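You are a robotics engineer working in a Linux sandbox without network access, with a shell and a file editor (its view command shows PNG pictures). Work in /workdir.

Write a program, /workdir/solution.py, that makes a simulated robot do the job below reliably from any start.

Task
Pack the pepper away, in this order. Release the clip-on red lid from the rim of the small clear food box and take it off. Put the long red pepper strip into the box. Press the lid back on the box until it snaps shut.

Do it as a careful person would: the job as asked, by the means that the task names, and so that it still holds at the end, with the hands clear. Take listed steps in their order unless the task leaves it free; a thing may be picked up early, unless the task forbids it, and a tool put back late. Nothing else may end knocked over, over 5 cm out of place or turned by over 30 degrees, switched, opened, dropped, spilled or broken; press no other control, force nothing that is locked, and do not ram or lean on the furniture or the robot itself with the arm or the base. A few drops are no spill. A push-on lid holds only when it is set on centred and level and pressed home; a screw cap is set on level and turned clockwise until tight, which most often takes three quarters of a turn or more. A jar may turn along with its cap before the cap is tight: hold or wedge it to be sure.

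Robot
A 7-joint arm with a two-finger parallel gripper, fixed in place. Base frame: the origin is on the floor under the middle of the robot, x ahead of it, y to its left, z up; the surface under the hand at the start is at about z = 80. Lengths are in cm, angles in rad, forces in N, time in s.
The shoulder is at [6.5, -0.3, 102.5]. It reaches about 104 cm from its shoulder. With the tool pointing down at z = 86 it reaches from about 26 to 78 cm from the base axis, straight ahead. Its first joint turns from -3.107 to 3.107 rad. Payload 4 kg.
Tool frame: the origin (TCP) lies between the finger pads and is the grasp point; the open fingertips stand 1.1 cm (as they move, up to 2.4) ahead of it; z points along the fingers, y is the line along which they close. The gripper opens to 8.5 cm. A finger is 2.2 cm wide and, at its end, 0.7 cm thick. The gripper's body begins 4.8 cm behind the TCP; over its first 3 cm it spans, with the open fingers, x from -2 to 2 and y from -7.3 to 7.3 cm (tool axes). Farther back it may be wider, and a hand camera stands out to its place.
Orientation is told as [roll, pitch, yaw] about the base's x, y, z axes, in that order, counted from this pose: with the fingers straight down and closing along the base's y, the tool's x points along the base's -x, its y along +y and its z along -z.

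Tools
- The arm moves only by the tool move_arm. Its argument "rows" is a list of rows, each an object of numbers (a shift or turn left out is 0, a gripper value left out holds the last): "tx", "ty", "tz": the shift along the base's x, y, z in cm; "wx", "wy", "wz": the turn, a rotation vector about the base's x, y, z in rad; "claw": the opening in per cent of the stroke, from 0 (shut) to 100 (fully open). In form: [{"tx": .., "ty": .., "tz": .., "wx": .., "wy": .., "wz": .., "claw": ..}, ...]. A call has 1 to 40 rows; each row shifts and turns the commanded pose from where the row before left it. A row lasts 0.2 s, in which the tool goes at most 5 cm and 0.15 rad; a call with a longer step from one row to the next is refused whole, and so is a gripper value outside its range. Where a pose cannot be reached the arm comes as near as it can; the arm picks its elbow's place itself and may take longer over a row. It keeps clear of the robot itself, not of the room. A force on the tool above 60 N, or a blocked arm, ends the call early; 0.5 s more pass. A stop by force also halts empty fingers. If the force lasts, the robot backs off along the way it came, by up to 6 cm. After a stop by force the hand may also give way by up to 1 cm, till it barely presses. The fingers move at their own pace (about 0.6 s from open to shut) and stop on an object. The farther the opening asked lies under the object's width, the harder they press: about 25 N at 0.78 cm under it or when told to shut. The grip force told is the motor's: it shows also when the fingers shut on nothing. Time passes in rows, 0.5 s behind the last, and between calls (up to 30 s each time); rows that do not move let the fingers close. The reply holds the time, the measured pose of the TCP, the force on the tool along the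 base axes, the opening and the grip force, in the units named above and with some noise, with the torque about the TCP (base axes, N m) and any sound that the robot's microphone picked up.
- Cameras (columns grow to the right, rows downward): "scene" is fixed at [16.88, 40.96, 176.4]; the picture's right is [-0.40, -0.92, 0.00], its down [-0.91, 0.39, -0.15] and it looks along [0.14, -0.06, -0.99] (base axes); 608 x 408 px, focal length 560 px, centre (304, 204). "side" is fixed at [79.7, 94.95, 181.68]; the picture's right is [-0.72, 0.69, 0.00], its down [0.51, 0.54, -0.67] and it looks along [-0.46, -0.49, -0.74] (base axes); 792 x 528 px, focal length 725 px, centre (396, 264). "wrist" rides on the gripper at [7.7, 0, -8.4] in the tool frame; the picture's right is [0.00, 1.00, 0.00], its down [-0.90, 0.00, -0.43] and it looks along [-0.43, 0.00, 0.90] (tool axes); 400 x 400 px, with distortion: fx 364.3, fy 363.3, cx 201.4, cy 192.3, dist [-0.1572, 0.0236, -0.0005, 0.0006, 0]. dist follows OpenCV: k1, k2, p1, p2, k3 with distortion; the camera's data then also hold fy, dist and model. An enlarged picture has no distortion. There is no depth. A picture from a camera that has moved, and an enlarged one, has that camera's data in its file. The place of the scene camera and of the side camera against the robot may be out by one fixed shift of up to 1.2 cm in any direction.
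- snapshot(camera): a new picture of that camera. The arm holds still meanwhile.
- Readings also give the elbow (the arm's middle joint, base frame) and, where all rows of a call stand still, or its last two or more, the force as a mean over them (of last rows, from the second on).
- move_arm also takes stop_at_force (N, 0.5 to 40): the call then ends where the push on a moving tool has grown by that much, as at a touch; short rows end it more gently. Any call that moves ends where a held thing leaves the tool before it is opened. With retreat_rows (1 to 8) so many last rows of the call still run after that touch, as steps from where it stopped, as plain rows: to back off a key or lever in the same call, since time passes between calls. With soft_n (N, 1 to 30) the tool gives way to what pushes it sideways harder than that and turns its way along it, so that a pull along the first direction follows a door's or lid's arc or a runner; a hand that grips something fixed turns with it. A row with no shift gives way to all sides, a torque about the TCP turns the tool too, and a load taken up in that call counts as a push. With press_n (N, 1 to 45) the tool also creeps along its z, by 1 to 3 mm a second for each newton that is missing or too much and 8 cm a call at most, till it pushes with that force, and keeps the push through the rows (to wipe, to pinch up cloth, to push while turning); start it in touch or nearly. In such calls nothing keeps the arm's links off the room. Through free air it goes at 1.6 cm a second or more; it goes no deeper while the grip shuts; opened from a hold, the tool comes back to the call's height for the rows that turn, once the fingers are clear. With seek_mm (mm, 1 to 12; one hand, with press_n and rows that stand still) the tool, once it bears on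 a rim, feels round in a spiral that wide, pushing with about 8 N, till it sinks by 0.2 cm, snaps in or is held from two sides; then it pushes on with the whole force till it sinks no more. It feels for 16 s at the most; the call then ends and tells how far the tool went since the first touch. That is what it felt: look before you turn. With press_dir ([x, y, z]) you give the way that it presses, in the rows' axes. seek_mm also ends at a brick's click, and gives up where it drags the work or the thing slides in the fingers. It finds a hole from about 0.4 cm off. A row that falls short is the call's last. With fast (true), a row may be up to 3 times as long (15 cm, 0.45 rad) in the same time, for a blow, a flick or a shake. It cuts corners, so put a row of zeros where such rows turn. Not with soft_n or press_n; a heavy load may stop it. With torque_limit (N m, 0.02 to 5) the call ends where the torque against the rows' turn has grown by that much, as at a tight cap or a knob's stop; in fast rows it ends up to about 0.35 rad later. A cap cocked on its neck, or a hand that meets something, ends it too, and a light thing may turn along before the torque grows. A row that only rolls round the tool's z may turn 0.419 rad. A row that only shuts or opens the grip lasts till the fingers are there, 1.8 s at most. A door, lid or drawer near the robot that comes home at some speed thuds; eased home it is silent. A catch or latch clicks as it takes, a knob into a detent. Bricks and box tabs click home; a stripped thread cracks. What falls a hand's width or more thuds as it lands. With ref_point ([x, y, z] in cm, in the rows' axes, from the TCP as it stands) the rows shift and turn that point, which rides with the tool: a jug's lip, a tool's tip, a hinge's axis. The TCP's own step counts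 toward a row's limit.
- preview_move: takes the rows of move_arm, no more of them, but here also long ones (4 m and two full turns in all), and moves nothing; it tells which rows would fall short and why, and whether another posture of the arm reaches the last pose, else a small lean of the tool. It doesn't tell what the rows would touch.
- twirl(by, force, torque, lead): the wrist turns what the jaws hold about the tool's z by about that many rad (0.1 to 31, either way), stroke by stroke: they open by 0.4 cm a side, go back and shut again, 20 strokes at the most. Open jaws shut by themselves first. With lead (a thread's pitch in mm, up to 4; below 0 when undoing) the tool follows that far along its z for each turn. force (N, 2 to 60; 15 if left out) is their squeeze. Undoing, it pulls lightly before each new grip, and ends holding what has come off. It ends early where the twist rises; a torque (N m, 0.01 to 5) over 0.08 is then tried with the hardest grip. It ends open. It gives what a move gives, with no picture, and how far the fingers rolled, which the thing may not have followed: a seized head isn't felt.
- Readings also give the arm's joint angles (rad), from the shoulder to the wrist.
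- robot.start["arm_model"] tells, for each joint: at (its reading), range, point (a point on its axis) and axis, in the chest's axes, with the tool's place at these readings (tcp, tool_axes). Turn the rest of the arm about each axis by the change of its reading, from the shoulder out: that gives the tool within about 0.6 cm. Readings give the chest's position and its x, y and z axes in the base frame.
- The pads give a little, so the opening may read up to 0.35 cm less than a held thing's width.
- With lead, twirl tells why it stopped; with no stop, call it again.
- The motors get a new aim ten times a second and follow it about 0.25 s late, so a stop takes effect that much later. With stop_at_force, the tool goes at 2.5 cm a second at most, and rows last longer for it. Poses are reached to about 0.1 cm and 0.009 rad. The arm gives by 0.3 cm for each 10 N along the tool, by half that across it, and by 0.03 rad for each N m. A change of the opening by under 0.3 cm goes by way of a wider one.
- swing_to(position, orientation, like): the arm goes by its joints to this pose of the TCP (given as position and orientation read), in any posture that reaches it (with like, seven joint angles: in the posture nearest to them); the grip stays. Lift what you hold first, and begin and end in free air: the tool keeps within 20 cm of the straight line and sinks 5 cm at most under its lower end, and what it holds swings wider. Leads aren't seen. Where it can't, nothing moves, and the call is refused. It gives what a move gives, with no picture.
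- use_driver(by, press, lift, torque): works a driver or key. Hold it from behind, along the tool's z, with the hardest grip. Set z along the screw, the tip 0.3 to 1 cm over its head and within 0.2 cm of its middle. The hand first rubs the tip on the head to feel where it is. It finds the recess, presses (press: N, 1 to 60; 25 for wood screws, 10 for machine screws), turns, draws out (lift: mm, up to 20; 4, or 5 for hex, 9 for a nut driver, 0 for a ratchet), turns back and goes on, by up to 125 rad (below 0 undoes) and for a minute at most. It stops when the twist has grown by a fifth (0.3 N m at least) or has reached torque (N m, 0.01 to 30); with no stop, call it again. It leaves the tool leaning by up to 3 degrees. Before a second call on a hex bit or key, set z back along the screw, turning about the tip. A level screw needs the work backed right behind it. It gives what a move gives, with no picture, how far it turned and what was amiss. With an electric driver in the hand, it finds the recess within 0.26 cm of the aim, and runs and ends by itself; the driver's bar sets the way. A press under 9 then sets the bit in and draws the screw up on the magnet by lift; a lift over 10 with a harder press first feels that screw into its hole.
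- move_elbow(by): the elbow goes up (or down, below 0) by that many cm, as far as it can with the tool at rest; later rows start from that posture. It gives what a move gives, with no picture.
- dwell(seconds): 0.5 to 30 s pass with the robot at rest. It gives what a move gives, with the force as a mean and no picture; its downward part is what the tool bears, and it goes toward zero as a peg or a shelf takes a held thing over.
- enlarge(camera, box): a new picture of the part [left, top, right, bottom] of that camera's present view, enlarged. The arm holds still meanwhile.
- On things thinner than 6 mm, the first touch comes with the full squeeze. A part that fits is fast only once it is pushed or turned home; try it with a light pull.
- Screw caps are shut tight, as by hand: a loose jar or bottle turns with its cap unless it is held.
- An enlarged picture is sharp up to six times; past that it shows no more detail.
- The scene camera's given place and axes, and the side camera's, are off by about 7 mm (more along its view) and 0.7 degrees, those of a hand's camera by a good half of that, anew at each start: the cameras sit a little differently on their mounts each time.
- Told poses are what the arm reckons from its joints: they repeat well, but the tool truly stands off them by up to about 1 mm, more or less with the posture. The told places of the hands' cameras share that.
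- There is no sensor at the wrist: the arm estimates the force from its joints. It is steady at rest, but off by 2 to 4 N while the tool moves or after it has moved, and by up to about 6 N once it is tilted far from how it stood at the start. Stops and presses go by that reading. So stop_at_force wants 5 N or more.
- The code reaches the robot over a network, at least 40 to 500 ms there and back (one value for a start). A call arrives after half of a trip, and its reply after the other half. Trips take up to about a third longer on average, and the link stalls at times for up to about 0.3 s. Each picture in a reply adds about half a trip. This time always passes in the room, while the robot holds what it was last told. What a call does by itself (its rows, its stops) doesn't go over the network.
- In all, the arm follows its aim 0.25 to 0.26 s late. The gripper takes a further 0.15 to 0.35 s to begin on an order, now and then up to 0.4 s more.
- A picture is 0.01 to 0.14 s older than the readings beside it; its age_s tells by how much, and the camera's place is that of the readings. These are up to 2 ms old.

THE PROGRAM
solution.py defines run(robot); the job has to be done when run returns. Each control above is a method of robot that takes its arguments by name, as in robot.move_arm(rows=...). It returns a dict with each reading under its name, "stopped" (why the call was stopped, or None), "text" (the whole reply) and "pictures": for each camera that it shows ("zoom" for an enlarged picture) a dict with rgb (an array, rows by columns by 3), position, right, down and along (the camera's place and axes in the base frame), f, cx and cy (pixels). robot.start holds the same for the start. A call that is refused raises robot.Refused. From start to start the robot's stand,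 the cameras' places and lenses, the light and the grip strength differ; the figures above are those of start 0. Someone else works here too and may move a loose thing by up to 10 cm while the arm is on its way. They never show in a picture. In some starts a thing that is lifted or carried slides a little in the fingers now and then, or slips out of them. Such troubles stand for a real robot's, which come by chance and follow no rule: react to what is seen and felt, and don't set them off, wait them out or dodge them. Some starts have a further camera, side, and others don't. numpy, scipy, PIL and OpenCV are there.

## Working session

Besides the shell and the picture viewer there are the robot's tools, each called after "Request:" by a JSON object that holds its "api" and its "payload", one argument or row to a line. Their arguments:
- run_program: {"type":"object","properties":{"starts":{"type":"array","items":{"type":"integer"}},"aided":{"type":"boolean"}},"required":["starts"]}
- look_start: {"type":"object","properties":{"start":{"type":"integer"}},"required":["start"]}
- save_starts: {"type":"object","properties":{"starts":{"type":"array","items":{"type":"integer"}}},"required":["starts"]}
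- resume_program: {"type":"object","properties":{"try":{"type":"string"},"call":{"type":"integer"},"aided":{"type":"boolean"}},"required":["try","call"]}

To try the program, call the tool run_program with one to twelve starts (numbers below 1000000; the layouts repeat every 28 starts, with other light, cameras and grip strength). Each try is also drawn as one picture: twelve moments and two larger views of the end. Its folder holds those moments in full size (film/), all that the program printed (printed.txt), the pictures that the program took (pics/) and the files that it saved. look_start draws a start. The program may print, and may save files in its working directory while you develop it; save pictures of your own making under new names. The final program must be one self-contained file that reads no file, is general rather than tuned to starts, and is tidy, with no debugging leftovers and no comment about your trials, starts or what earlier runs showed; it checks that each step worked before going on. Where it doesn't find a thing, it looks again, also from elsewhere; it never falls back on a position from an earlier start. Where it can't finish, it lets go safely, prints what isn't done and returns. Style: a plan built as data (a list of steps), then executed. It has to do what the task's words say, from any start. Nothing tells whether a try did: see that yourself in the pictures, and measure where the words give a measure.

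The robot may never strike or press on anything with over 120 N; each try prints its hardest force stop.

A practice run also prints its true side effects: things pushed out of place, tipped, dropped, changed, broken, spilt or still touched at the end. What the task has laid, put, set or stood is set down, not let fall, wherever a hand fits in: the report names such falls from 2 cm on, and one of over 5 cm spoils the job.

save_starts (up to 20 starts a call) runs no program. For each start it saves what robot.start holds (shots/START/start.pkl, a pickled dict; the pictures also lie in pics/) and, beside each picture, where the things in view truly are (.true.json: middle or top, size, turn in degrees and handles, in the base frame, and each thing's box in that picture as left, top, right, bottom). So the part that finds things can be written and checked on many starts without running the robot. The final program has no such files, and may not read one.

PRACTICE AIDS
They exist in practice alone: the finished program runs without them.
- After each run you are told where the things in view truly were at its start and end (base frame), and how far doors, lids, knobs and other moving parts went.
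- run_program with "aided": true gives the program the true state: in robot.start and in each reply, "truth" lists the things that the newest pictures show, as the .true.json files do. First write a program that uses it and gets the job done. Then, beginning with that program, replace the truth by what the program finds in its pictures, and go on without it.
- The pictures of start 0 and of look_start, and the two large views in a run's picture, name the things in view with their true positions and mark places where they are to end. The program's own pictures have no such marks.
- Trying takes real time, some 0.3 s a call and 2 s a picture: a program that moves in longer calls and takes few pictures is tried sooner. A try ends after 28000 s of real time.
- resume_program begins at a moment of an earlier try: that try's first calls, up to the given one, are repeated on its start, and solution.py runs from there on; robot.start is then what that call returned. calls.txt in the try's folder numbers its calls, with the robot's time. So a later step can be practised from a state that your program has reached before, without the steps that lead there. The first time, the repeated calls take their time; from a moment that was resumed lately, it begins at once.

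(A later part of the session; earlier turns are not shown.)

```bash
cd /workdir; cat > lg.sh <<'E'
#!/bin/bash
# lg.sh run from to : compact log
sed -n "${2:-1},${3:-999}p" runs/$1/log.txt | sed 's/food box/box/; s/pepper strip \[/pep [/; s/the force on the tool changed.*STOP=.*/TOUCH/; s/out of reach, approached as far as the arm can/OOR/; s/; the commanded.*//; s/, /,/g' | cut -c1-${4:-170}
E
chmod +x lg.sh; ./lg.sh 030_start17 1 22 220; echo; n=$(grep -n '== set the lid' runs/030_start25/log.txt | head -1 | cut -d: -f1); ./lg.sh 030_start25 $n $((n+68))
```

```text
    > surveyed False
    == find the box
  #1 t=3 swing_to p[22.08,54.34,109.6] o[-0.0,0.0,-0.79] F[-1,1,1] w8.53/0.1 j[1.3,0.7,0.2,0.8,-0.1,1.7,1.1]  
  #2 t=5 n7 p[24.38,52.02,100.47] o[0.0,0.44,-0.8] F[0,0,0] w8.53/0.1 j[1.0,0.5,-0.0,1.4,-0.5,1.2,1.5]  
  #3 wrist box [22.6,53.7,83.0] y-45.0 t0 | pep [54.5,48.9,81.2] y-45.0 t1 | lid [22.6,53.7,85.9] y-45.0 t0
    > fit_lid [22.24,53.83,85.51,2.35,-0.0,0.0] 1.00
  #4 t=7 n3 p[24.56,51.56,95.82] o[0.0,0.44,-0.79] F[-1,0,1] w8.53/0.0 j[1.0,0.6,-0.0,1.5,-0.5,1.1,1.6]  
  #5 wrist box [22.6,53.7,83.0] y-45.0 t0 | pep [54.5,48.9,81.2] y-45.0 t1 | lid [22.6,53.7,85.9] y-45.0 t0
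  #6 t=14 n29 p[19.45,52.88,99.72] o[-0.0,0.44,-2.77] F[0,0,-1] w8.53/0.0 j[1.7,0.5,0.2,1.5,0.4,1.0,-1.3] stops so far: 1 stopped in row 25: the arm was blocked (arm near the robot's body)
Trying to find the box: stopped in row 25: the arm was blocked (arm near the robot's body)
    > surveyed False
    == find the box
  #7 t=22 swing_to p[22.24,53.87,108.08] o[0.0,0.0,-0.79] F[0,0,0] w8.53/0.0 j[1.4,0.6,0.2,0.9,-0.1,1.7,1.1] stops so far: 1 
  #8 t=24 n7 p[24.56,51.43,100.02] o[-0.0,0.44,-0.79] F[-1,0,1] w8.53/0.0 j[1.0,0.5,0.0,1.4,-0.5,1.2,1.6] stops so far: 1 
  #9 wrist box [22.6,53.7,83.0] y-45.0 t0 | pep [54.5,48.9,81.2] y-45.0 t1 | lid [22.6,53.7,85.9] y-45.0 t0
    > fit_lid [22.23,53.82,85.53,2.35,-0.0,0.01] 1.00
  #10 t=26 n3 p[24.55,51.54,95.89] o[-0.0,0.44,-0.79] F[0,-1,0] w8.53/0.0 j[1.0,0.6,0.1,1.5,-0.5,1.1,1.6] stops so far: 1 
  #11 wrist box [22.6,53.7,83.0] y-45.0 t0 | pep [54.5,48.9,81.2] y-45.0 t1 | lid [22.6,53.7,85.9] y-45.0 t0
  #12 t=34 n29 p[19.03,52.97,99.9] o[0.0,0.44,-2.88] F[0,0,-1] w8.53/0.1 j[1.7,0.5,0.2,1.4,0.4,1.1,-1.4] stops so far: 1 
  #13 wrist box [22.6,53.7,83.0] y-45.0 t0 | pep [54.5,48.9,81.2] y-45.0 t1 | lid [22.6,53.7,85.9] y-45.0 t0
  #14 t=40 n29 p[24.61,51.51,110.9] o[0.0,0.44,-0.79] F[0,0,2] w8.53/0.0 j[0.7,0.5,-0.4,1.1,-0.2,1.4,1.2] stops so far: 1 
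  #15 wrist box [22.6,53.7,83.0] y-45.0 t0 | pep [54.5,48.9,81.2] y-45.0 t1 | lid [22.6,53.7,85.9] y-45.0 t0

    == set the lid on the box
  #78 t=164 n7 p[39.39,-5.58,93.69] o[0.0,0.0,-1.57] F[0,0,1] w5.77/0.1 j[-0.2,0.2,0.0,2.0,-0.0,0.9,1.8]  
  #79 t=166 n4 p[39.4,-5.48,87.76] o[-0.01,-0.0,-1.57] F[0,1,0] w5.77/0.1 j[-0.2,0.3,0.0,2.1,0.0,0.7,1.7]  
  #80 wrist box [44.1,27.5,83.0] y-90.0 t0 | pep [44.0,27.2,81.2] y-88.0 t14 | lid [39.4,5.0,81.8] y-90.0 t0
  #81 t=170 n13 p[39.41,-5.48,82.32] o[0.0,0.0,-1.57] F[0,0,0] w5.77/0.0 j[-0.2,0.4,0.0,2.2,-0.0,0.5,1.8]  
  #82 t=172 n4 p[39.38,-4.14,82.3] o[0.0,0.0,-1.57] F[-2,-1,0] w5.77/0.0 j[-0.1,0.4,0.0,2.2,-0.0,0.5,1.7]  
  #83 t=174 n3 p[39.42,-4.09,82.33] o[0.0,-0.0,-1.57] F[-1,-1,0] w5.01/35.8 j[-0.1,0.4,0.0,2.2,-0.0,0.5,1.7]  
  #84 wrist box [44.1,27.5,83.0] y-90.0 t0 | pep [44.0,27.2,81.2] y-88.0 t14 | lid [39.4,5.0,81.8] y-90.0 t0
    > seen_hold [9.2,0.04,-0.34,-0.0,-0.01,0.0]
  #85 t=177 n7 p[39.36,-4.08,84.87] o[0.0,-0.0,-1.57] F[1,0,-1] w5.01/35.4 j[-0.1,0.4,0.0,2.2,-0.0,0.6,1.7]  
  #86 wrist box [44.1,27.5,83.0] y-90.0 t0 | pep [44.0,27.2,81.2] y-88.0 t14 | lid [39.4,5.0,84.4] y-90.0 t0
    > seen_hold [9.16,0.01,-0.3,-0.0,-0.01,0.01]
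  #87 t=180 n6 p[39.45,-4.09,90.57] o[0.01,0.12,-1.57] F[-1,0,-1] w0.0/29.2 j[-0.3,0.3,-0.0,2.1,-0.1,0.8,1.9] stopped in row 6: the held thing left the tool
Trying to set the lid on the box: stopped in row 6: the held thing left the tool
  #88 t=181 n3 p[39.43,-4.08,93.59] o[0.01,0.12,-1.57] F[0,-1,0] w0.0/28.3 j[-0.3,0.2,-0.0,2.0,-0.1,0.9,1.9]  
    > surveyed True
    > unclipped True
  #89 t=183 n6 p[39.4,1.78,98.85] o[0.0,0.44,-1.57] F[1,0,1] w0.0/29.2 j[-0.4,0.2,-0.1,1.9,-0.4,1.2,2.1]  
  #90 wrist box [44.1,27.5,83.0] y-90.0 t0 | pep [44.0,27.2,81.2] y-88.0 t14 | lid [39.3,4.8,81.8] y-89.0 t0
    > fit_lid [39.32,4.92,81.73,1.59,-0.0,-0.0] 0.99
    > lid_is_off True
  #91 t=186 n10 p[43.99,24.27,100.1] o[0.0,0.44,-1.57] F[0,1,0] w0.0/28.2 j[0.1,0.3,-0.3,1.8,-0.4,1.0,1.5]  
  #92 wrist box [44.1,27.5,83.0] y-90.0 t0 | pep [44.0,27.2,81.2] y-88.0 t14 | lid [39.3,4.8,81.8] y-89.0 t0
    > fit_box [44.08,27.54,86.1,1.57,0.0,0.0] 0.58
    > pepper_is_in True
  #93 t=191 n10 p[39.36,1.67,96.31] o[-0.01,0.45,-1.55] F[0,1,1] w0.0/28.8 j[-0.4,0.3,-0.1,2.0,-0.4,1.1,2.1]  
  #94 wrist box [44.1,27.5,83.0] y-90.0 t0 | pep [44.0,27.2,81.2] y-88.0 t14 | lid [39.3,4.8,81.8] y-89.0 t0
    > fit_lid [39.31,4.9,81.81,1.59,-0.0,0.0] 0.99
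    > lid_is_on False
    == set the lid on the box
  #95 t=194 n7 p[39.56,-5.72,93.66] o[0.0,-0.0,-1.55] F[1,0,0] w5.8/0.0 j[-0.2,0.2,-0.1,2.0,0.0,0.9,1.7]  
  #96 t=195 n4 p[39.56,-5.69,87.85] o[0.0,-0.0,-1.55] F[1,-1,1] w5.8/0.0 j[-0.2,0.3,-0.1,2.1,0.0,0.7,1.7]  
  #97 wrist box [44.1,27.5,83.0] y-90.0 t0 | pep [44.0,27.2,81.2] y-88.0 t14 | lid [39.3,4.8,81.8] y-89.0 t0
  #98 t=199 n13 p[39.54,-5.67,82.32] o[-0.0,0.0,-1.55] F[0,0,1] w5.8/0.0 j[-0.2,0.4,-0.0,2.2,0.0,0.5,1.7]  
  #99 t=201 n4 p[39.52,-4.25,82.45] o[0.0,0.0,-1.55] F[0,0,0] w5.8/0.1 j[-0.2,0.4,-0.0,2.2,0.0,0.5,1.7]  
  #100 t=203 n3 p[39.54,-4.27,82.42] o[0.0,0.0,-1.55] F[3,-1,2] w5.01/36.0 j[-0.2,0.4,-0.0,2.2,0.0,0.5,1.7]  
  #101 wrist box [44.1,27.5,83.0] y-90.0 t0 | pep [44.0,27.2,81.2] y-88.0 t14 | lid [39.3,4.9,81.8] y-89.0 t0
    > seen_hold [9.22,0.08,-0.44,0.0,-0.01,0.0]
  #102 t=206 n7 p[39.56,-4.26,85.06] o[0.0,0.0,-1.55] F[-1,1,2] w0.0/25.4 j[-0.2,0.4,-0.0,2.1,0.0,0.6,1.7]  
Trying to set the lid on the box: the lid slipped out of the fingers
  #103 t=208 n7 p[39.49,-4.25,85.6] o[0.0,0.0,-1.55] F[-2,0,1] w0.0/28.6 j[-0.2,0.4,-0.0,2.1,0.0,0.6,1.7] stopped in row 3: the held thing left the tool
Letting go: stopped in row 3: the held thing left the tool
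    > surveyed True
    > unclipped True
  #104 t=210 n7 p[39.38,-4.24,93.62] o[0.0,0.0,-1.55] F[0,0,-1] w0.0/28.5 j[-0.2,0.2,-0.0,2.0,0.0,0.9,1.7]  
  #105 t=212 n7 p[39.47,1.63,98.94] o[-0.0,0.44,-1.56] F[0,-1,1] w0.0/29.0 j[-0.4,0.2,-0.1,1.9,-0.4,1.2,2.1]  
  #106 wrist box [44.1,27.5,83.0] y-90.0 t0 | pep [44.0,27.2,81.2] y-88.0 t14 | lid [40.3,4.8,81.8] y-89.0 t0
    > fit_lid [40.32,4.84,81.73,1.59,-0.01,-0.0] 0.99
    > lid_is_off True
  #107 t=216 n10 p[44.07,24.3,100.14] o[-0.0,0.44,-1.57] F[1,2,2] w0.0/28.7 j[0.1,0.3,-0.3,1.8,-0.4,1.0,1.5]  
  #108 wrist box [44.1,27.5,83.0] y-90.0 t0 | pep [44.0,27.2,81.2] y-88.0 t14 | lid [40.3,4.8,81.8] y-89.0 t0
    > fit_box [44.07,27.54,86.1,1.57,0.0,0.0] 0.57
    > pepper_is_in True
  #109 t=220 n10 p[40.33,1.5,96.27] o[0.0,0.45,-1.55] F[0,0,2] w0.0/29.7 j[-0.4,0.3,-0.1,1.9,-0.4,1.1,2.1]  
  #110 wrist box [44.1,27.5,83.0] y-90.0 t0 | pep [44.0,27.2,81.2] y-88.0 t14 | lid [40.3,4.8,81.8] y-89.0 t0
    > fit_lid [40.32,4.86,81.78,1.59,0.01,0.0] 1.00
    > lid_is_on False
    == set the lid on the box
  #111 t=223 n7 p[40.47,-5.71,93.6] o[-0.0,0.0,-1.56] F[2,1,-2] w5.77/0.0 j[-0.2,0.2,-0.1,2.0,0.0,0.9,1.7]  
  #112 t=224 n4 p[40.49,-5.77,87.83] o[-0.0,0.0,-1.56] F[2,1,1] w5.77/0.2 j[-0.2,0.3,-0.0,2.1,0.0,0.7,1.7]  
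  #113 wrist box [44.1,27.5,83.0] y-90.0 t0 | pep [44.0,27.2,81.2] y-88.0 t14 | lid [40.3,4.8,81.8] y-89.0 t0
  #114 t=228 n13 p[40.49,-5.79,82.39] o[-0.0,0.0,-1.55] F[1,-2,0] w5.77/0.0 j[-0.2,0.5,-0.0,2.1,0.0,0.6,1.7]  
  #115 t=230 n4 p[40.41,-4.26,82.39] o[0.01,0.0,-1.56] F[1,-1,0] w5.77/0.0 j[-0.1,0.5,-0.0,2.2,0.0,0.5,1.7]  
  #116 t=232 n3 p[40.46,-4.29,82.41] o[0.01,0.0,-1.56] F[0,0,0] w5.01/35.6 j[-0.1,0.5,-0.0,2.2,0.0,0.5,1.7]  
  #117 wrist box [44.1,27.5,83.0] y-90.0 t0 | pep [44.0,27.2,81.2] y-88.0 t14 | lid [40.3,4.8,81.8] y-89.0 t0
    > seen_hold [9.16,0.07,-0.43,0.0,-0.0,0.0]
  #118 t=235 n7 p[40.44,-4.31,84.86] o[0.01,0.0,-1.56] F[-1,-1,-1] w5.01/36.0 j[-0.1,0.4,-0.0,2.1,0.0,0.6,1.7]  
  #119 wrist box [44.1,27.5,83.0] y-90.0 t0 | pep [44.0,27.2,81.2] y-88.0 t14 | lid [40.3,4.8,84.3] y-89.0 t0
    > seen_hold [9.17,0.08,-0.44,0.0,-0.0,0.0]
```

```bash
cd /workdir && cat mk.sh && cat src/a_head.py && cat src/b_see.py
```

```text
#!/bin/bash
cd /workdir
cat src/a_head.py src/b_see.py src/c_arm.py src/d_job.py > prog.py
cat src/a_head.py src/b_see.py > see.py
cat prog.py "$@" devtail.py > solution.py
python3 -c "import solution"
"""Pack the pepper away: unclip the red lid, lay the pepper strip in the box, snap the lid shut.

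Lengths are in cm, angles in rad. A pose is [x, y, z, heading, roll, lean] with its own z pointing up;
the hand's heading is the side that its camera is on, and a positive lean raises that side.
"""
import math
import re
from collections import Counter, namedtuple

import cv2
import numpy as np
from scipy.ndimage import map_coordinates
from scipy.optimize import least_squares, minimize
from scipy.spatial.transform import Rotation

SHOULDER = np.array([6.5, -0.3, 102.5])
COUNTER = 80.0
RIM = COUNTER + 6.1                  # top of the box, and middle of a lid that lies loose on it
LID_SHUT = RIM - 0.2
LID_DOWN = COUNTER + 1.8             # middle of the lid as it stands on its two flaps
PEPPER_DOWN = COUNTER + 1.2
BOX_SIZE = (16.2, 9.0, 2.6)          # length, width, corner radius
LID_SIZE = (17.0, 9.8, 3.0)
PEPPER_SIZE = (7.1, 2.3)
FLAP_WIDTH = 5.0
LEVEL = 0.06                         # a lid that is tilted less than this lies flat
FINGERS = 2.4                        # from the TCP to the tips of shut fingers
TRAVEL = RIM + 7.5                   # the TCP passes over everything at this height


class Trouble(Exception):
    """A step did not go as it should."""


# ---------------------------------------------------------------- geometry

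def wrap(angle, period=2 * math.pi):
    return (angle + period / 2) % period - period / 2


def ahead(heading):
    return np.array([math.cos(heading), math.sin(heading)])


def bearing(place):
    return math.atan2(place[1] - SHOULDER[1], place[0] - SHOULDER[0])


def gap(one, other):
    return float(np.linalg.norm(np.subtract(one[:2], other[:2])))


def pose_at(xy, z, heading=0.0, roll=0.0, lean=0.0):
    return np.array([xy[0], xy[1], z, heading, roll, lean], float)


def turn_of(pose):
    return Rotation.from_euler("ZXY", [pose[3], pose[4], -pose[5]])


def placed(pose, points):
    """Points given in the pose's own axes, in the base frame."""
    return turn_of(pose).apply(points) + pose[:3]


def pose_from(place, turn):
    heading, roll, pitch = turn.as_euler("ZXY")
    return np.array([*place, heading, roll, -pitch])


def compose(outer, inner):
    return pose_from(placed(outer, inner[:3]), turn_of(outer) * turn_of(inner))


def inverse(pose):
    back = turn_of(pose).inv()
    return pose_from(-back.apply(pose[:3]), back)


def tilt(pose):
    return math.hypot(pose[4], pose[5])


def facing(pose, heading):
    """A thing that is alike at both ends, with the end ahead that lies nearer to this heading."""
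    return pose if abs(wrap(pose[3] - heading)) <= math.pi / 2 else compose(pose, pose_at((0, 0), 0, math.pi))


def outside(pose, size, points):
    """How far points lie outside the rounded outline of a thing at this pose, seen from above."""
    local = np.abs(placed(inverse(pose), points)[..., :2]) - np.array(size[:2]) / 2 + size[2]
    return np.linalg.norm(np.maximum(local, 0), axis=-1) + np.minimum(local.max(axis=-1), 0) - size[2]


def rounded(length, width, radius, spacing):
    """Points round a rectangle with rounded corners, and their outward normals."""
    x, y = length / 2 - radius, width / 2 - radius
    quarter = [(x, along, 0.0) for along in np.arange(spacing / 2, y, spacing)]
    quarter += [(x, y, angle) for angle in np.linspace(0, math.pi / 2, round(radius * math.pi / 2 / spacing) + 1)]
    quarter += [(along, y, math.pi / 2) for along in np.arange(spacing / 2, x, spacing)]
    quarter = np.array(quarter)
    normals = np.column_stack([np.cos(quarter[:, 2]), np.sin(quarter[:, 2])])
    mirrors = [(1, 1), (-1, 1), (-1, -1), (1, -1)]
    return (np.vstack([(quarter[:, :2] + radius * normals) * mirror for mirror in mirrors]),
            np.vstack([normals * mirror for mirror in mirrors]))


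def ring(size, inset, z, spacing=0.4):
    points, _ = rounded(size[0] - 2 * inset, size[1] - 2 * inset, size[2] - inset, spacing)
    return np.column_stack([points, np.full(len(points), z)])


LID_PARTS = [np.vstack([ring(LID_SIZE, 0.3, 0.85), ring(LID_SIZE, 0, 0.55), ring(LID_SIZE, 0, -0.85)])] + [
    np.array([(end * x, y, z) for x in (8.5, 8.75) for y in (-2.5, 2.5) for z in (-1.55, -0.2)]) for end in (1, -1)]


# ---------------------------------------------------------------- seeing

class View:
    """One picture with its camera. `error` shifts and turns the camera on its mount."""

    def __init__(self, picture, error=np.zeros(6)):
        self.rgb = picture["rgb"].astype(np.float32)
        self.focal = picture["f"]
        self.lens = np.array([[self.focal, 0, picture["cx"]],
                              [0, picture.get("fy") or self.focal, picture["cy"]], [0, 0, 1]], float)
        self.dist = np.zeros(5) if picture.get("dist") is None else np.array(picture["dist"], float)
        self.told_place = np.array(picture["position"], float)
        self.told_axes = np.array([picture["right"], picture["down"], picture["along"]], float).T
        self.correct(error)

    def correct(self, error):
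        self.place = self.told_place + self.told_axes @ error[:3]
        self.axes = self.told_axes @ Rotation.from_rotvec(error[3:]).as_matrix()

    def rays(self, pixels):
        """Pixels as (right, down) per unit of depth."""
        return cv2.undistortPoints(np.asarray(pixels, float).reshape(-1, 1, 2), self.lens, self.dist).reshape(-1, 2)

    def rays_to(self, points):
        local = (points - self.place) @ self.axes
        return local[..., :2] / np.maximum(local[..., 2:], 0.5)

    def on_plane(self, rays, z):
        ways = np.column_stack([rays, np.ones(len(rays))]) @ self.axes.T
        return self.place[:2] + ways[:, :2] * (z - self.place[2]) / np.minimum(ways[:, 2:], -1e-3)

    def pixels(self, points):
        """Where points show in the picture, and whether they do."""
        u, v = np.moveaxis(np.clip(self.rays_to(points), -1, 1), -1, 0)
        k1, k2, p1, p2, k3 = self.dist
        r = u * u + v * v
        gain = 1 + k1 * r + k2 * r ** 2 + k3 * r ** 3
        bent = np.stack([u * gain + 2 * p1 * u * v + p2 * (r + 2 * u * u),
                         v * gain + p1 * (r + 2 * v * v) + 2 * p2 * u * v], axis=-1)
        spots = (bent * np.diag(self.lens)[:2] + self.lens[:2, 2]).astype(np.float32)
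        return spots, (r < 1) & ((spots > 0) & (spots < np.array(self.rgb.shape[1::-1]) - 1)).all(axis=-1)

    def top_view(self, xy, z, reach, cell):
        """The picture laid on the level z round xy (columns along x, rows along y), and where it shows anything."""
        steps = np.arange(-round(reach / cell), round(reach / cell) + 1) * cell
        x, y = np.meshgrid(xy[0] + steps, xy[1] + steps)
        spots, seen = self.pixels(np.dstack([x, y, np.full(x.shape, z)]))
        return cv2.remap(self.rgb, spots, None, cv2.INTER_LINEAR), seen


def is_red(rgb):
    red, green, blue = cv2.split(rgb)
    return red - np.maximum(green, blue) - np.maximum(green - blue, 0) > 0.16 * (red + green + blue) + 4


def outside_hull(points, corners):
    """Signed distance of points from the convex hull of corners."""
    hull = corners[cv2.convexHull((corners * 1000).astype(np.float32), returnPoints=False)[:, 0]]
    edges = np.roll(hull, -1, axis=0) - hull
    normals = edges[:, ::-1] * [1, -1] / (np.linalg.norm(edges, axis=1, keepdims=True) + 1e-12)
    return (points @ normals.T - (normals * hull).sum(axis=1)).max(axis=1)


class Blob:
    """A red patch: its outline as rays (less the notches that gleams leave), and its measures at the level z."""

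    def __init__(self, view, pixels, inside, z):
        rays = view.rays(pixels)
        sound = inside & (outside_hull(rays, rays) > -2 / view.focal)
        self.view, self.whole = view, inside.all()
        self.rays = rays[sound][::max(1, sound.sum() // 150)]
        self.points = view.on_plane(rays, z).astype(np.float32)
        centre, size, angle = cv2.minAreaRect(self.points)
        self.xy, self.length, self.width = np.array(centre), max(size), min(size)
        self.yaw = math.radians(angle if size[0] > size[1] else angle + 90)
        self.area = cv2.contourArea(self.points)

    def unlike(self, size):
        """How far the measures are from those of a rounded thing of this size, 0 for none."""
        ratios = np.array([self.length / size[0], self.width / size[1], self.area / (0.85 * size[0] * size[1])])
        return np.abs(np.log(ratios + 1e-6)).sum()


def red_blobs(view, z, lid=None, zoom=3):
    """The red patches of a picture, largest first. On a `lid` (its pose) only a deeper red than its own counts."""
    rgb = cv2.resize(cv2.GaussianBlur(view.rgb, (0, 0), 0.8), None, fx=zoom, fy=zoom)
    mask = is_red(rgb).astype(np.uint8)
    if lid is not None:
        spots, _ = view.pixels(placed(lid, np.vstack(LID_PARTS) * [1.03, 1.05, 1]))
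        on_lid = cv2.fillConvexPoly(np.zeros_like(mask), cv2.convexHull(np.int32((spots + 0.5) * zoom)), 1) & mask > 0
        if on_lid.any():
            paleness = rgb[on_lid][:, 1:].sum(axis=1) / rgb[on_lid][:, 0]
            mask[on_lid] = paleness < 0.72 * np.median(paleness)
            mask = cv2.morphologyEx(mask, cv2.MORPH_CLOSE, np.ones((3 * zoom, 3 * zoom), np.uint8))
    blobs = []
    for contour in cv2.findContours(mask, cv2.RETR_EXTERNAL, cv2.CHAIN_APPROX_NONE)[0]:
        pixels = contour[:, 0]
        inside = (pixels > zoom).all(axis=1) & (pixels < np.array(mask.shape[::-1]) - 1 - zoom).all(axis=1)
        if inside.sum() > 15 * zoom and cv2.contourArea(contour) > 20 * zoom ** 2:
            blobs.append(Blob(view, (pixels + 0.5) / zoom - 0.5, inside, z))
    return sorted((blob for blob in blobs if len(blob.rays) > 10), key=lambda blob: -blob.area)


def off_lid(blob, pose):
    """Pixels by which each point of the blob's outline lies outside a lid at this pose."""
    turn = turn_of(pose).as_matrix()
    parts = [outside_hull(blob.rays, blob.view.rays_to(part @ turn.T + pose[:3])) for part in LID_PARTS]
    return np.min(parts, axis=0) * blob.view.focal


def robust_fit(misses, guess, spread):
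    """The values near guess that make most of the misses (pixels) small, and the share that is small."""
    guess, spread = np.array(guess, float), np.array(spread, float)
    values = np.zeros(len(guess))
    for scale in (20, 6, 2, 0.7, 0.7):
        weights = 1 / np.sqrt(1 + (misses(guess + values * spread) / scale) ** 2)
        values = least_squares(lambda v: np.concatenate([weights * misses(guess + v * spread), v]), values,
                               method="lm", max_nfev=8 * len(guess)).x
    found = guess + values * spread
    return found, np.mean(1 / (1 + (misses(found) / 1.5) ** 4))


def fit_lid(blob):
    """The pose of a lid that shows whole, level or not, and how well it fits (up to 1)."""
    fits = []
    for roll, lean in ((0, 0), (0.6, 0), (-0.6, 0), (0, 0.35), (0, -0.35)):
        guess = pose_at(blob.xy, (RIM + LID_DOWN) / 2, blob.yaw, roll, lean)
        fits.append(robust_fit(lambda pose: off_lid(blob, pose), guess, [9, 9, 9, 1, 0.3, 0.3]))
        if fits[0][1] > 0.95 and tilt(fits[0][0]) < LEVEL:
            break
    return max(fits, key=lambda fit: fit[1])


def fit_camera(blobs):
    """The hand camera's error on its mount, from several views of the shut lid, and how well it fits."""
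    def misses(values):
        for blob in blobs:
            blob.view.correct(values[:6])
        return np.concatenate([off_lid(blob, pose_at(values[6:8], LID_SHUT, values[8])) for blob in blobs])

    guess = [0] * 6 + [*blobs[0].xy, blobs[0].yaw]
    values, fits = robust_fit(misses, guess, [0.2, 0.2, 0.4, 0.003, 0.003, 0.003, 9, 9, 1])
    return values[:6], fits


def fit_box(view, xy, reach=22.0, cell=0.1):
    """The clear box's pose, by the two steps from light to dark along its rim, and how well they show (up to 1)."""
    rgb, seen = view.top_view(xy, RIM, reach, cell)
    grey = cv2.GaussianBlur(rgb.mean(axis=2), (0, 0), 0.8)
    hidden = ~seen | is_red(rgb) | (grey < 0.3 * np.percentile(grey[seen], 80))
    slopes = np.dstack(np.gradient(np.log(grey + 5))[::-1])
    slopes /= np.linalg.norm(slopes, axis=2, keepdims=True) + 0.015
    slopes[cv2.dilate(hidden.astype(np.uint8), np.ones((7, 7), np.uint8)) > 0] = 0
    edges = [rounded(BOX_SIZE[0] - 2 * inset, BOX_SIZE[1] - 2 * inset, BOX_SIZE[2] - inset, cell) for inset in (0, 0.45)]
    points, normals = (np.vstack(part) for part in zip(*edges))

    def turned(yaw):
        turn = np.array([ahead(yaw), ahead(yaw + math.pi / 2)])
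        return points @ turn / cell, normals @ turn

    def best_place(yaw):
        half = round(9 / cell)
        spots, ways = turned(yaw)
        pattern = np.zeros((2 * half + 1, 2 * half + 1, 2), np.float32)
        np.add.at(pattern, tuple(np.round(spots[:, ::-1] + half).astype(int).T), ways)
        _, top, _, (column, row) = cv2.minMaxLoc(cv2.matchTemplate(slopes, pattern, cv2.TM_CCORR))
        return top, column + half, row + half, yaw * 50

    def mismatch(values):
        spots, ways = turned(values[2] / 50)
        spots = (spots + values[:2])[:, ::-1].T
        return -sum(np.mean(map_coordinates(slopes[..., k], spots, order=1) * ways[:, k]) for k in (0, 1))

    start = np.array(max(map(best_place, np.arange(0, math.pi, 0.03)))[1:])
    fit = minimize(mismatch, start, method="Nelder-Mead", options={"initial_simplex": start + np.eye(4, 3)})
    return pose_at(np.array(xy[:2]) + fit.x[:2] * cell - reach, RIM, fit.x[2] / 50), -fit.fun


def clutter(view, box, reach=45.0, cell=0.25):
    """A function that tells what share of some points round the box is not seen to be bare counter."""
    rgb, seen = view.top_view(box, COUNTER, reach, cell)
    logs = np.log(cv2.GaussianBlur(rgb, (0, 0), 1.0) + 5)

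    def at(layer, points):
        return map_coordinates(layer.astype(float), ((points[:, :2] - box[:2] + reach) / cell)[:, ::-1].T, order=0)

    around = placed(box, ring(BOX_SIZE, -3.5, 0))
    around = around[at(seen, around) > 0]
    change = logs - [np.median(at(logs[..., k], around)) for k in range(3)]
    light = change.mean(axis=2)
    bare = seen & (np.abs(light) < 0.4) & (np.ptp(change, axis=2) < 0.14) & (np.hypot(*np.gradient(light)) < 0.07)
    return lambda points: 1 - at(bare, points).mean()
```

```bash
cd /workdir && cat src/c_arm.py
```

```text
# ---------------------------------------------------------------- moving

class Arm:
    """Moves in terms of poses, and keeps the latest readings and all sounds."""

    def __init__(self, robot):
        self.robot, self.state, self.sounds = robot, robot.start, []

    def call(self, tool, **arguments):
        try:
            reply = getattr(self.robot, tool)(**arguments)
        except self.robot.Refused as refusal:
            raise Trouble(f"{tool} was refused: {refusal}") from refusal
        for heard in re.findall(r"heard: (.*)", reply["text"]):
            self.sounds += re.findall(r"pop|snap", heard)
        if "position" in reply:
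            self.state = reply
        return reply

    def pose(self):
        """The hand's pose, with the heading counted on as the last joint is wound."""
        turn = Rotation.from_euler("xyz", self.state["orientation"]) * Rotation.from_euler("z", math.pi)
        pose = pose_from(self.state["position"], turn)
        wound = bearing(pose) + self.state["joint angles"][6]
        pose[3] = wound + wrap(pose[3] - wound)
        return pose

    def holds(self):
        return self.state["gripper_force"] > 1.5 and self.state["grip_width"] > 0.8

    def follow(self, path, touch=None, width=None, **options):
        """Pass the poses, one a row. With `touch` (N) it ends at a contact, and tells whether there was one."""
        rows, last = [], self.pose()
        for pose in path:
            turn = (turn_of(pose) * turn_of(last).inv()).as_rotvec()
            rows.append(dict(zip(("tx", "ty", "tz", "wx", "wy", "wz"), map(float, [*(pose - last)[:3], *turn]))))
            last = pose
        if width is not None:
            rows[0]["claw"] = min(100.0, width / 8.5 * 100)
        if touch:
            options["stop_at_force"] = touch
        for first in range(0, len(rows), 40):
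            stopped = self.call("move_arm", rows=rows[first:first + 40], **options)["stopped"]
            if stopped and (not touch or "left the tool" in stopped):
                raise Trouble(stopped)
            if stopped:
                return True
        return False

    def go(self, goal, step=4.5, touch=None, width=None):
        """Move straight to a pose by `step` a row at most: evenly when feeling for a touch, else easing in and out."""
        start, goal = self.pose(), np.array(goal, float)
        goal[3] = bearing(goal) + wrap(goal[3] - bearing(goal))
        change = goal - start
        rows = max(np.linalg.norm(change[:3]) / step, np.linalg.norm(change[3:]) / 0.12, 1)
        if touch:
            shares = np.linspace(0, 1, math.ceil(rows) + 1)[1:]
        else:
            shares = [*(1 - np.cos(np.linspace(0, math.pi, math.ceil(rows * math.pi / 2) + 1)[1:])) / 2, 1]
        return self.follow([start + share * change for share in shares], touch, width)

    def creep(self, goal, step=0.45):
        """Move slowly to a pose where the way should be free."""
        if self.go(goal, step, touch=9):
            raise Trouble("something is in the hand's way")
        if np.linalg.norm((self.pose() - goal)[:3]) > 0.5:
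            raise Trouble("the hand cannot reach its place")

    def back(self, by):
        self.go(compose(self.pose(), pose_at((-by, 0), 0)), step=0.6)

    def rise(self, z=TRAVEL, step=2.5):
        pose = self.pose()
        if pose[2] < z - 0.5:
            self.go(pose_at(pose, z, *pose[3:]), step)

    def travel(self, goal, width=None):
        """Go to a pose over the top of things, keeping the elbow up."""
        if gap(goal, self.pose()) > 5:
            self.rise()
        if gap(goal, self.pose()) > 5 and goal[2] < TRAVEL:
            self.go(pose_at(goal, TRAVEL, *goal[3:]), width=width)
        self.go(goal, width=width)
        if abs(self.state["joint angles"][2]) > 0.6:
            self.call("move_elbow", by=40.0)

    def unfold(self, goal):
        """Go to a high pose by the joints, into the plain posture with the elbow up."""
        orientation = (turn_of(goal) * Rotation.from_euler("z", math.pi)).as_euler("xyz")
        like = [bearing(goal), 0.4, 0.0, 1.3, 0.0, 1.4, wrap(goal[3] - bearing(goal))]
        try:
            self.call("swing_to", position=goal[:3].tolist(), orientation=orientation.tolist(), like=like)
        except Trouble:
            self.call("move_elbow", by=40.0)

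    def claw(self, width):
        self.call("move_arm", rows=[{"claw": float(np.clip(width / 8.5 * 100, 0, 100))}, {"tz": 0.0}, {"tz": 0.0}])


class Eyes:
    """Takes the cameras to the things and finds them."""
    CLOSE, WIDE = 25.0, 46.0

    def __init__(self, arm):
        pictures = arm.robot.start["pictures"]
        wrist, into_hand = View(pictures["wrist"]), inverse(arm.pose())
        along = turn_of(into_hand).apply(wrist.axes[:, 2])
        self.arm, self.error = arm, np.zeros(6)
        self.fixed = [camera for camera in pictures if camera != "wrist"]
        self.hand = inverse(pose_from(placed(into_hand, wrist.place), Rotation.from_euler("y", math.atan2(-along[0], -along[2]))))

    def snap(self, camera="wrist"):
        picture = self.arm.call("snapshot", camera=camera)["pictures"][camera]
        return View(picture, self.error) if camera == "wrist" else View(picture)

    def above(self, xy, z, heading):
        """A picture straight down from this place."""
        self.arm.travel(compose(pose_at(xy, z, heading), self.hand))
        return self.snap()

    def wider_views(self, near):
        """Pictures from high over a place and from either side of it, and those of the fixed cameras."""
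        reach = np.clip(gap(near, SHOULDER), 42, 65)
        for turn in (0, 0.5, -0.5, -1, 0, 1):
            heading = bearing(near) + turn
            yield self.above(SHOULDER[:2] + reach * ahead(heading), COUNTER + self.WIDE, heading)
            for camera in self.fixed:
                yield self.snap(camera)

    def find(self, name, near, examine, suspect):
        """`examine` the place; if that gives nothing, those that `suspect` picks from wider views."""
        found = examine(near[:2])
        if found is not None:
            return found
        for view in self.wider_views(near):
            for xy in suspect(view):
                found = examine(xy) if 25 < gap(xy, SHOULDER) < 85 else None
                if found is not None:
                    return found
        raise Trouble(f"the {name} is nowhere to be seen")

    def lid_blob(self, xy, z, heading, height=CLOSE):
        """The large red patch at about xy, seen from right above it."""
        for _ in range(4):
            blobs = red_blobs(self.above(xy, z + height, heading), z)
            if not blobs or blobs[0].area < 35:
                return None
            if blobs[0].whole and gap(blobs[0].xy, xy) < 2:
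                return blobs[0]
            xy = blobs[0].xy
        return None

    def lid(self, near):
        def examine(xy):
            blob = self.lid_blob(xy, near[2] + 0.5, near[3])
            pose, fits = fit_lid(blob) if blob else (None, 0)
            return facing(pose, near[3]) if fits > 0.68 and COUNTER < pose[2] < RIM + 4 else None

        return self.find("lid", near, examine, lambda view: [b.xy for b in red_blobs(view, RIM - 2) if b.area > 60])

    def box(self, near):
        """The open box, and the picture that shows it."""
        def examine(xy):
            for _ in range(3):
                view = self.above(xy, RIM + self.CLOSE, near[3])
                pose, shows = fit_box(view, xy)
                if shows < 0.25:
                    break
                if shows > 0.35 and gap(pose, xy) < 2:
                    return facing(pose, near[3]), view
                xy = pose[:2]
            return None

        def suspect(view):
            pose, shows = fit_box(view, near, reach=32)
            return [pose[:2]] if shows > 0.25 else []

        return self.find("box", near, examine, suspect)

    def pepper(self, near, lid):
        def strips(view, limit):
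            blobs = [b for b in red_blobs(view, PEPPER_DOWN, lid) if b.whole and b.unlike(PEPPER_SIZE) < limit]
            return sorted(blobs, key=lambda blob: blob.unlike(PEPPER_SIZE))

        def examine(xy):
            for _ in range(3):
                found = strips(self.above(xy, PEPPER_DOWN + self.CLOSE, bearing(xy)), 0.9)
                if not found:
                    break
                if gap(found[0].xy, xy) < 3:
                    return pose_at(found[0].xy, PEPPER_DOWN, found[0].yaw)
                xy = found[0].xy
            return None

        return self.find("pepper strip", near, examine, lambda view: [blob.xy for blob in strips(view, 1.5)])

    def confirm_lid(self, lid):
        """Make sure, from where the hand is now, that the lid is still in its place."""
        for blob in red_blobs(self.snap(), lid[2])[:1]:
            pose, fits = robust_fit(lambda pose: off_lid(blob, pose), lid, [1, 1, 0.1, 0.1, 0.005, 0.005])
            if fits > 0.4 and gap(pose, lid) < 0.5 and abs(pose[3] - lid[3]) < 0.06:
                return
        raise Trouble("the lid is no longer where it was")
```

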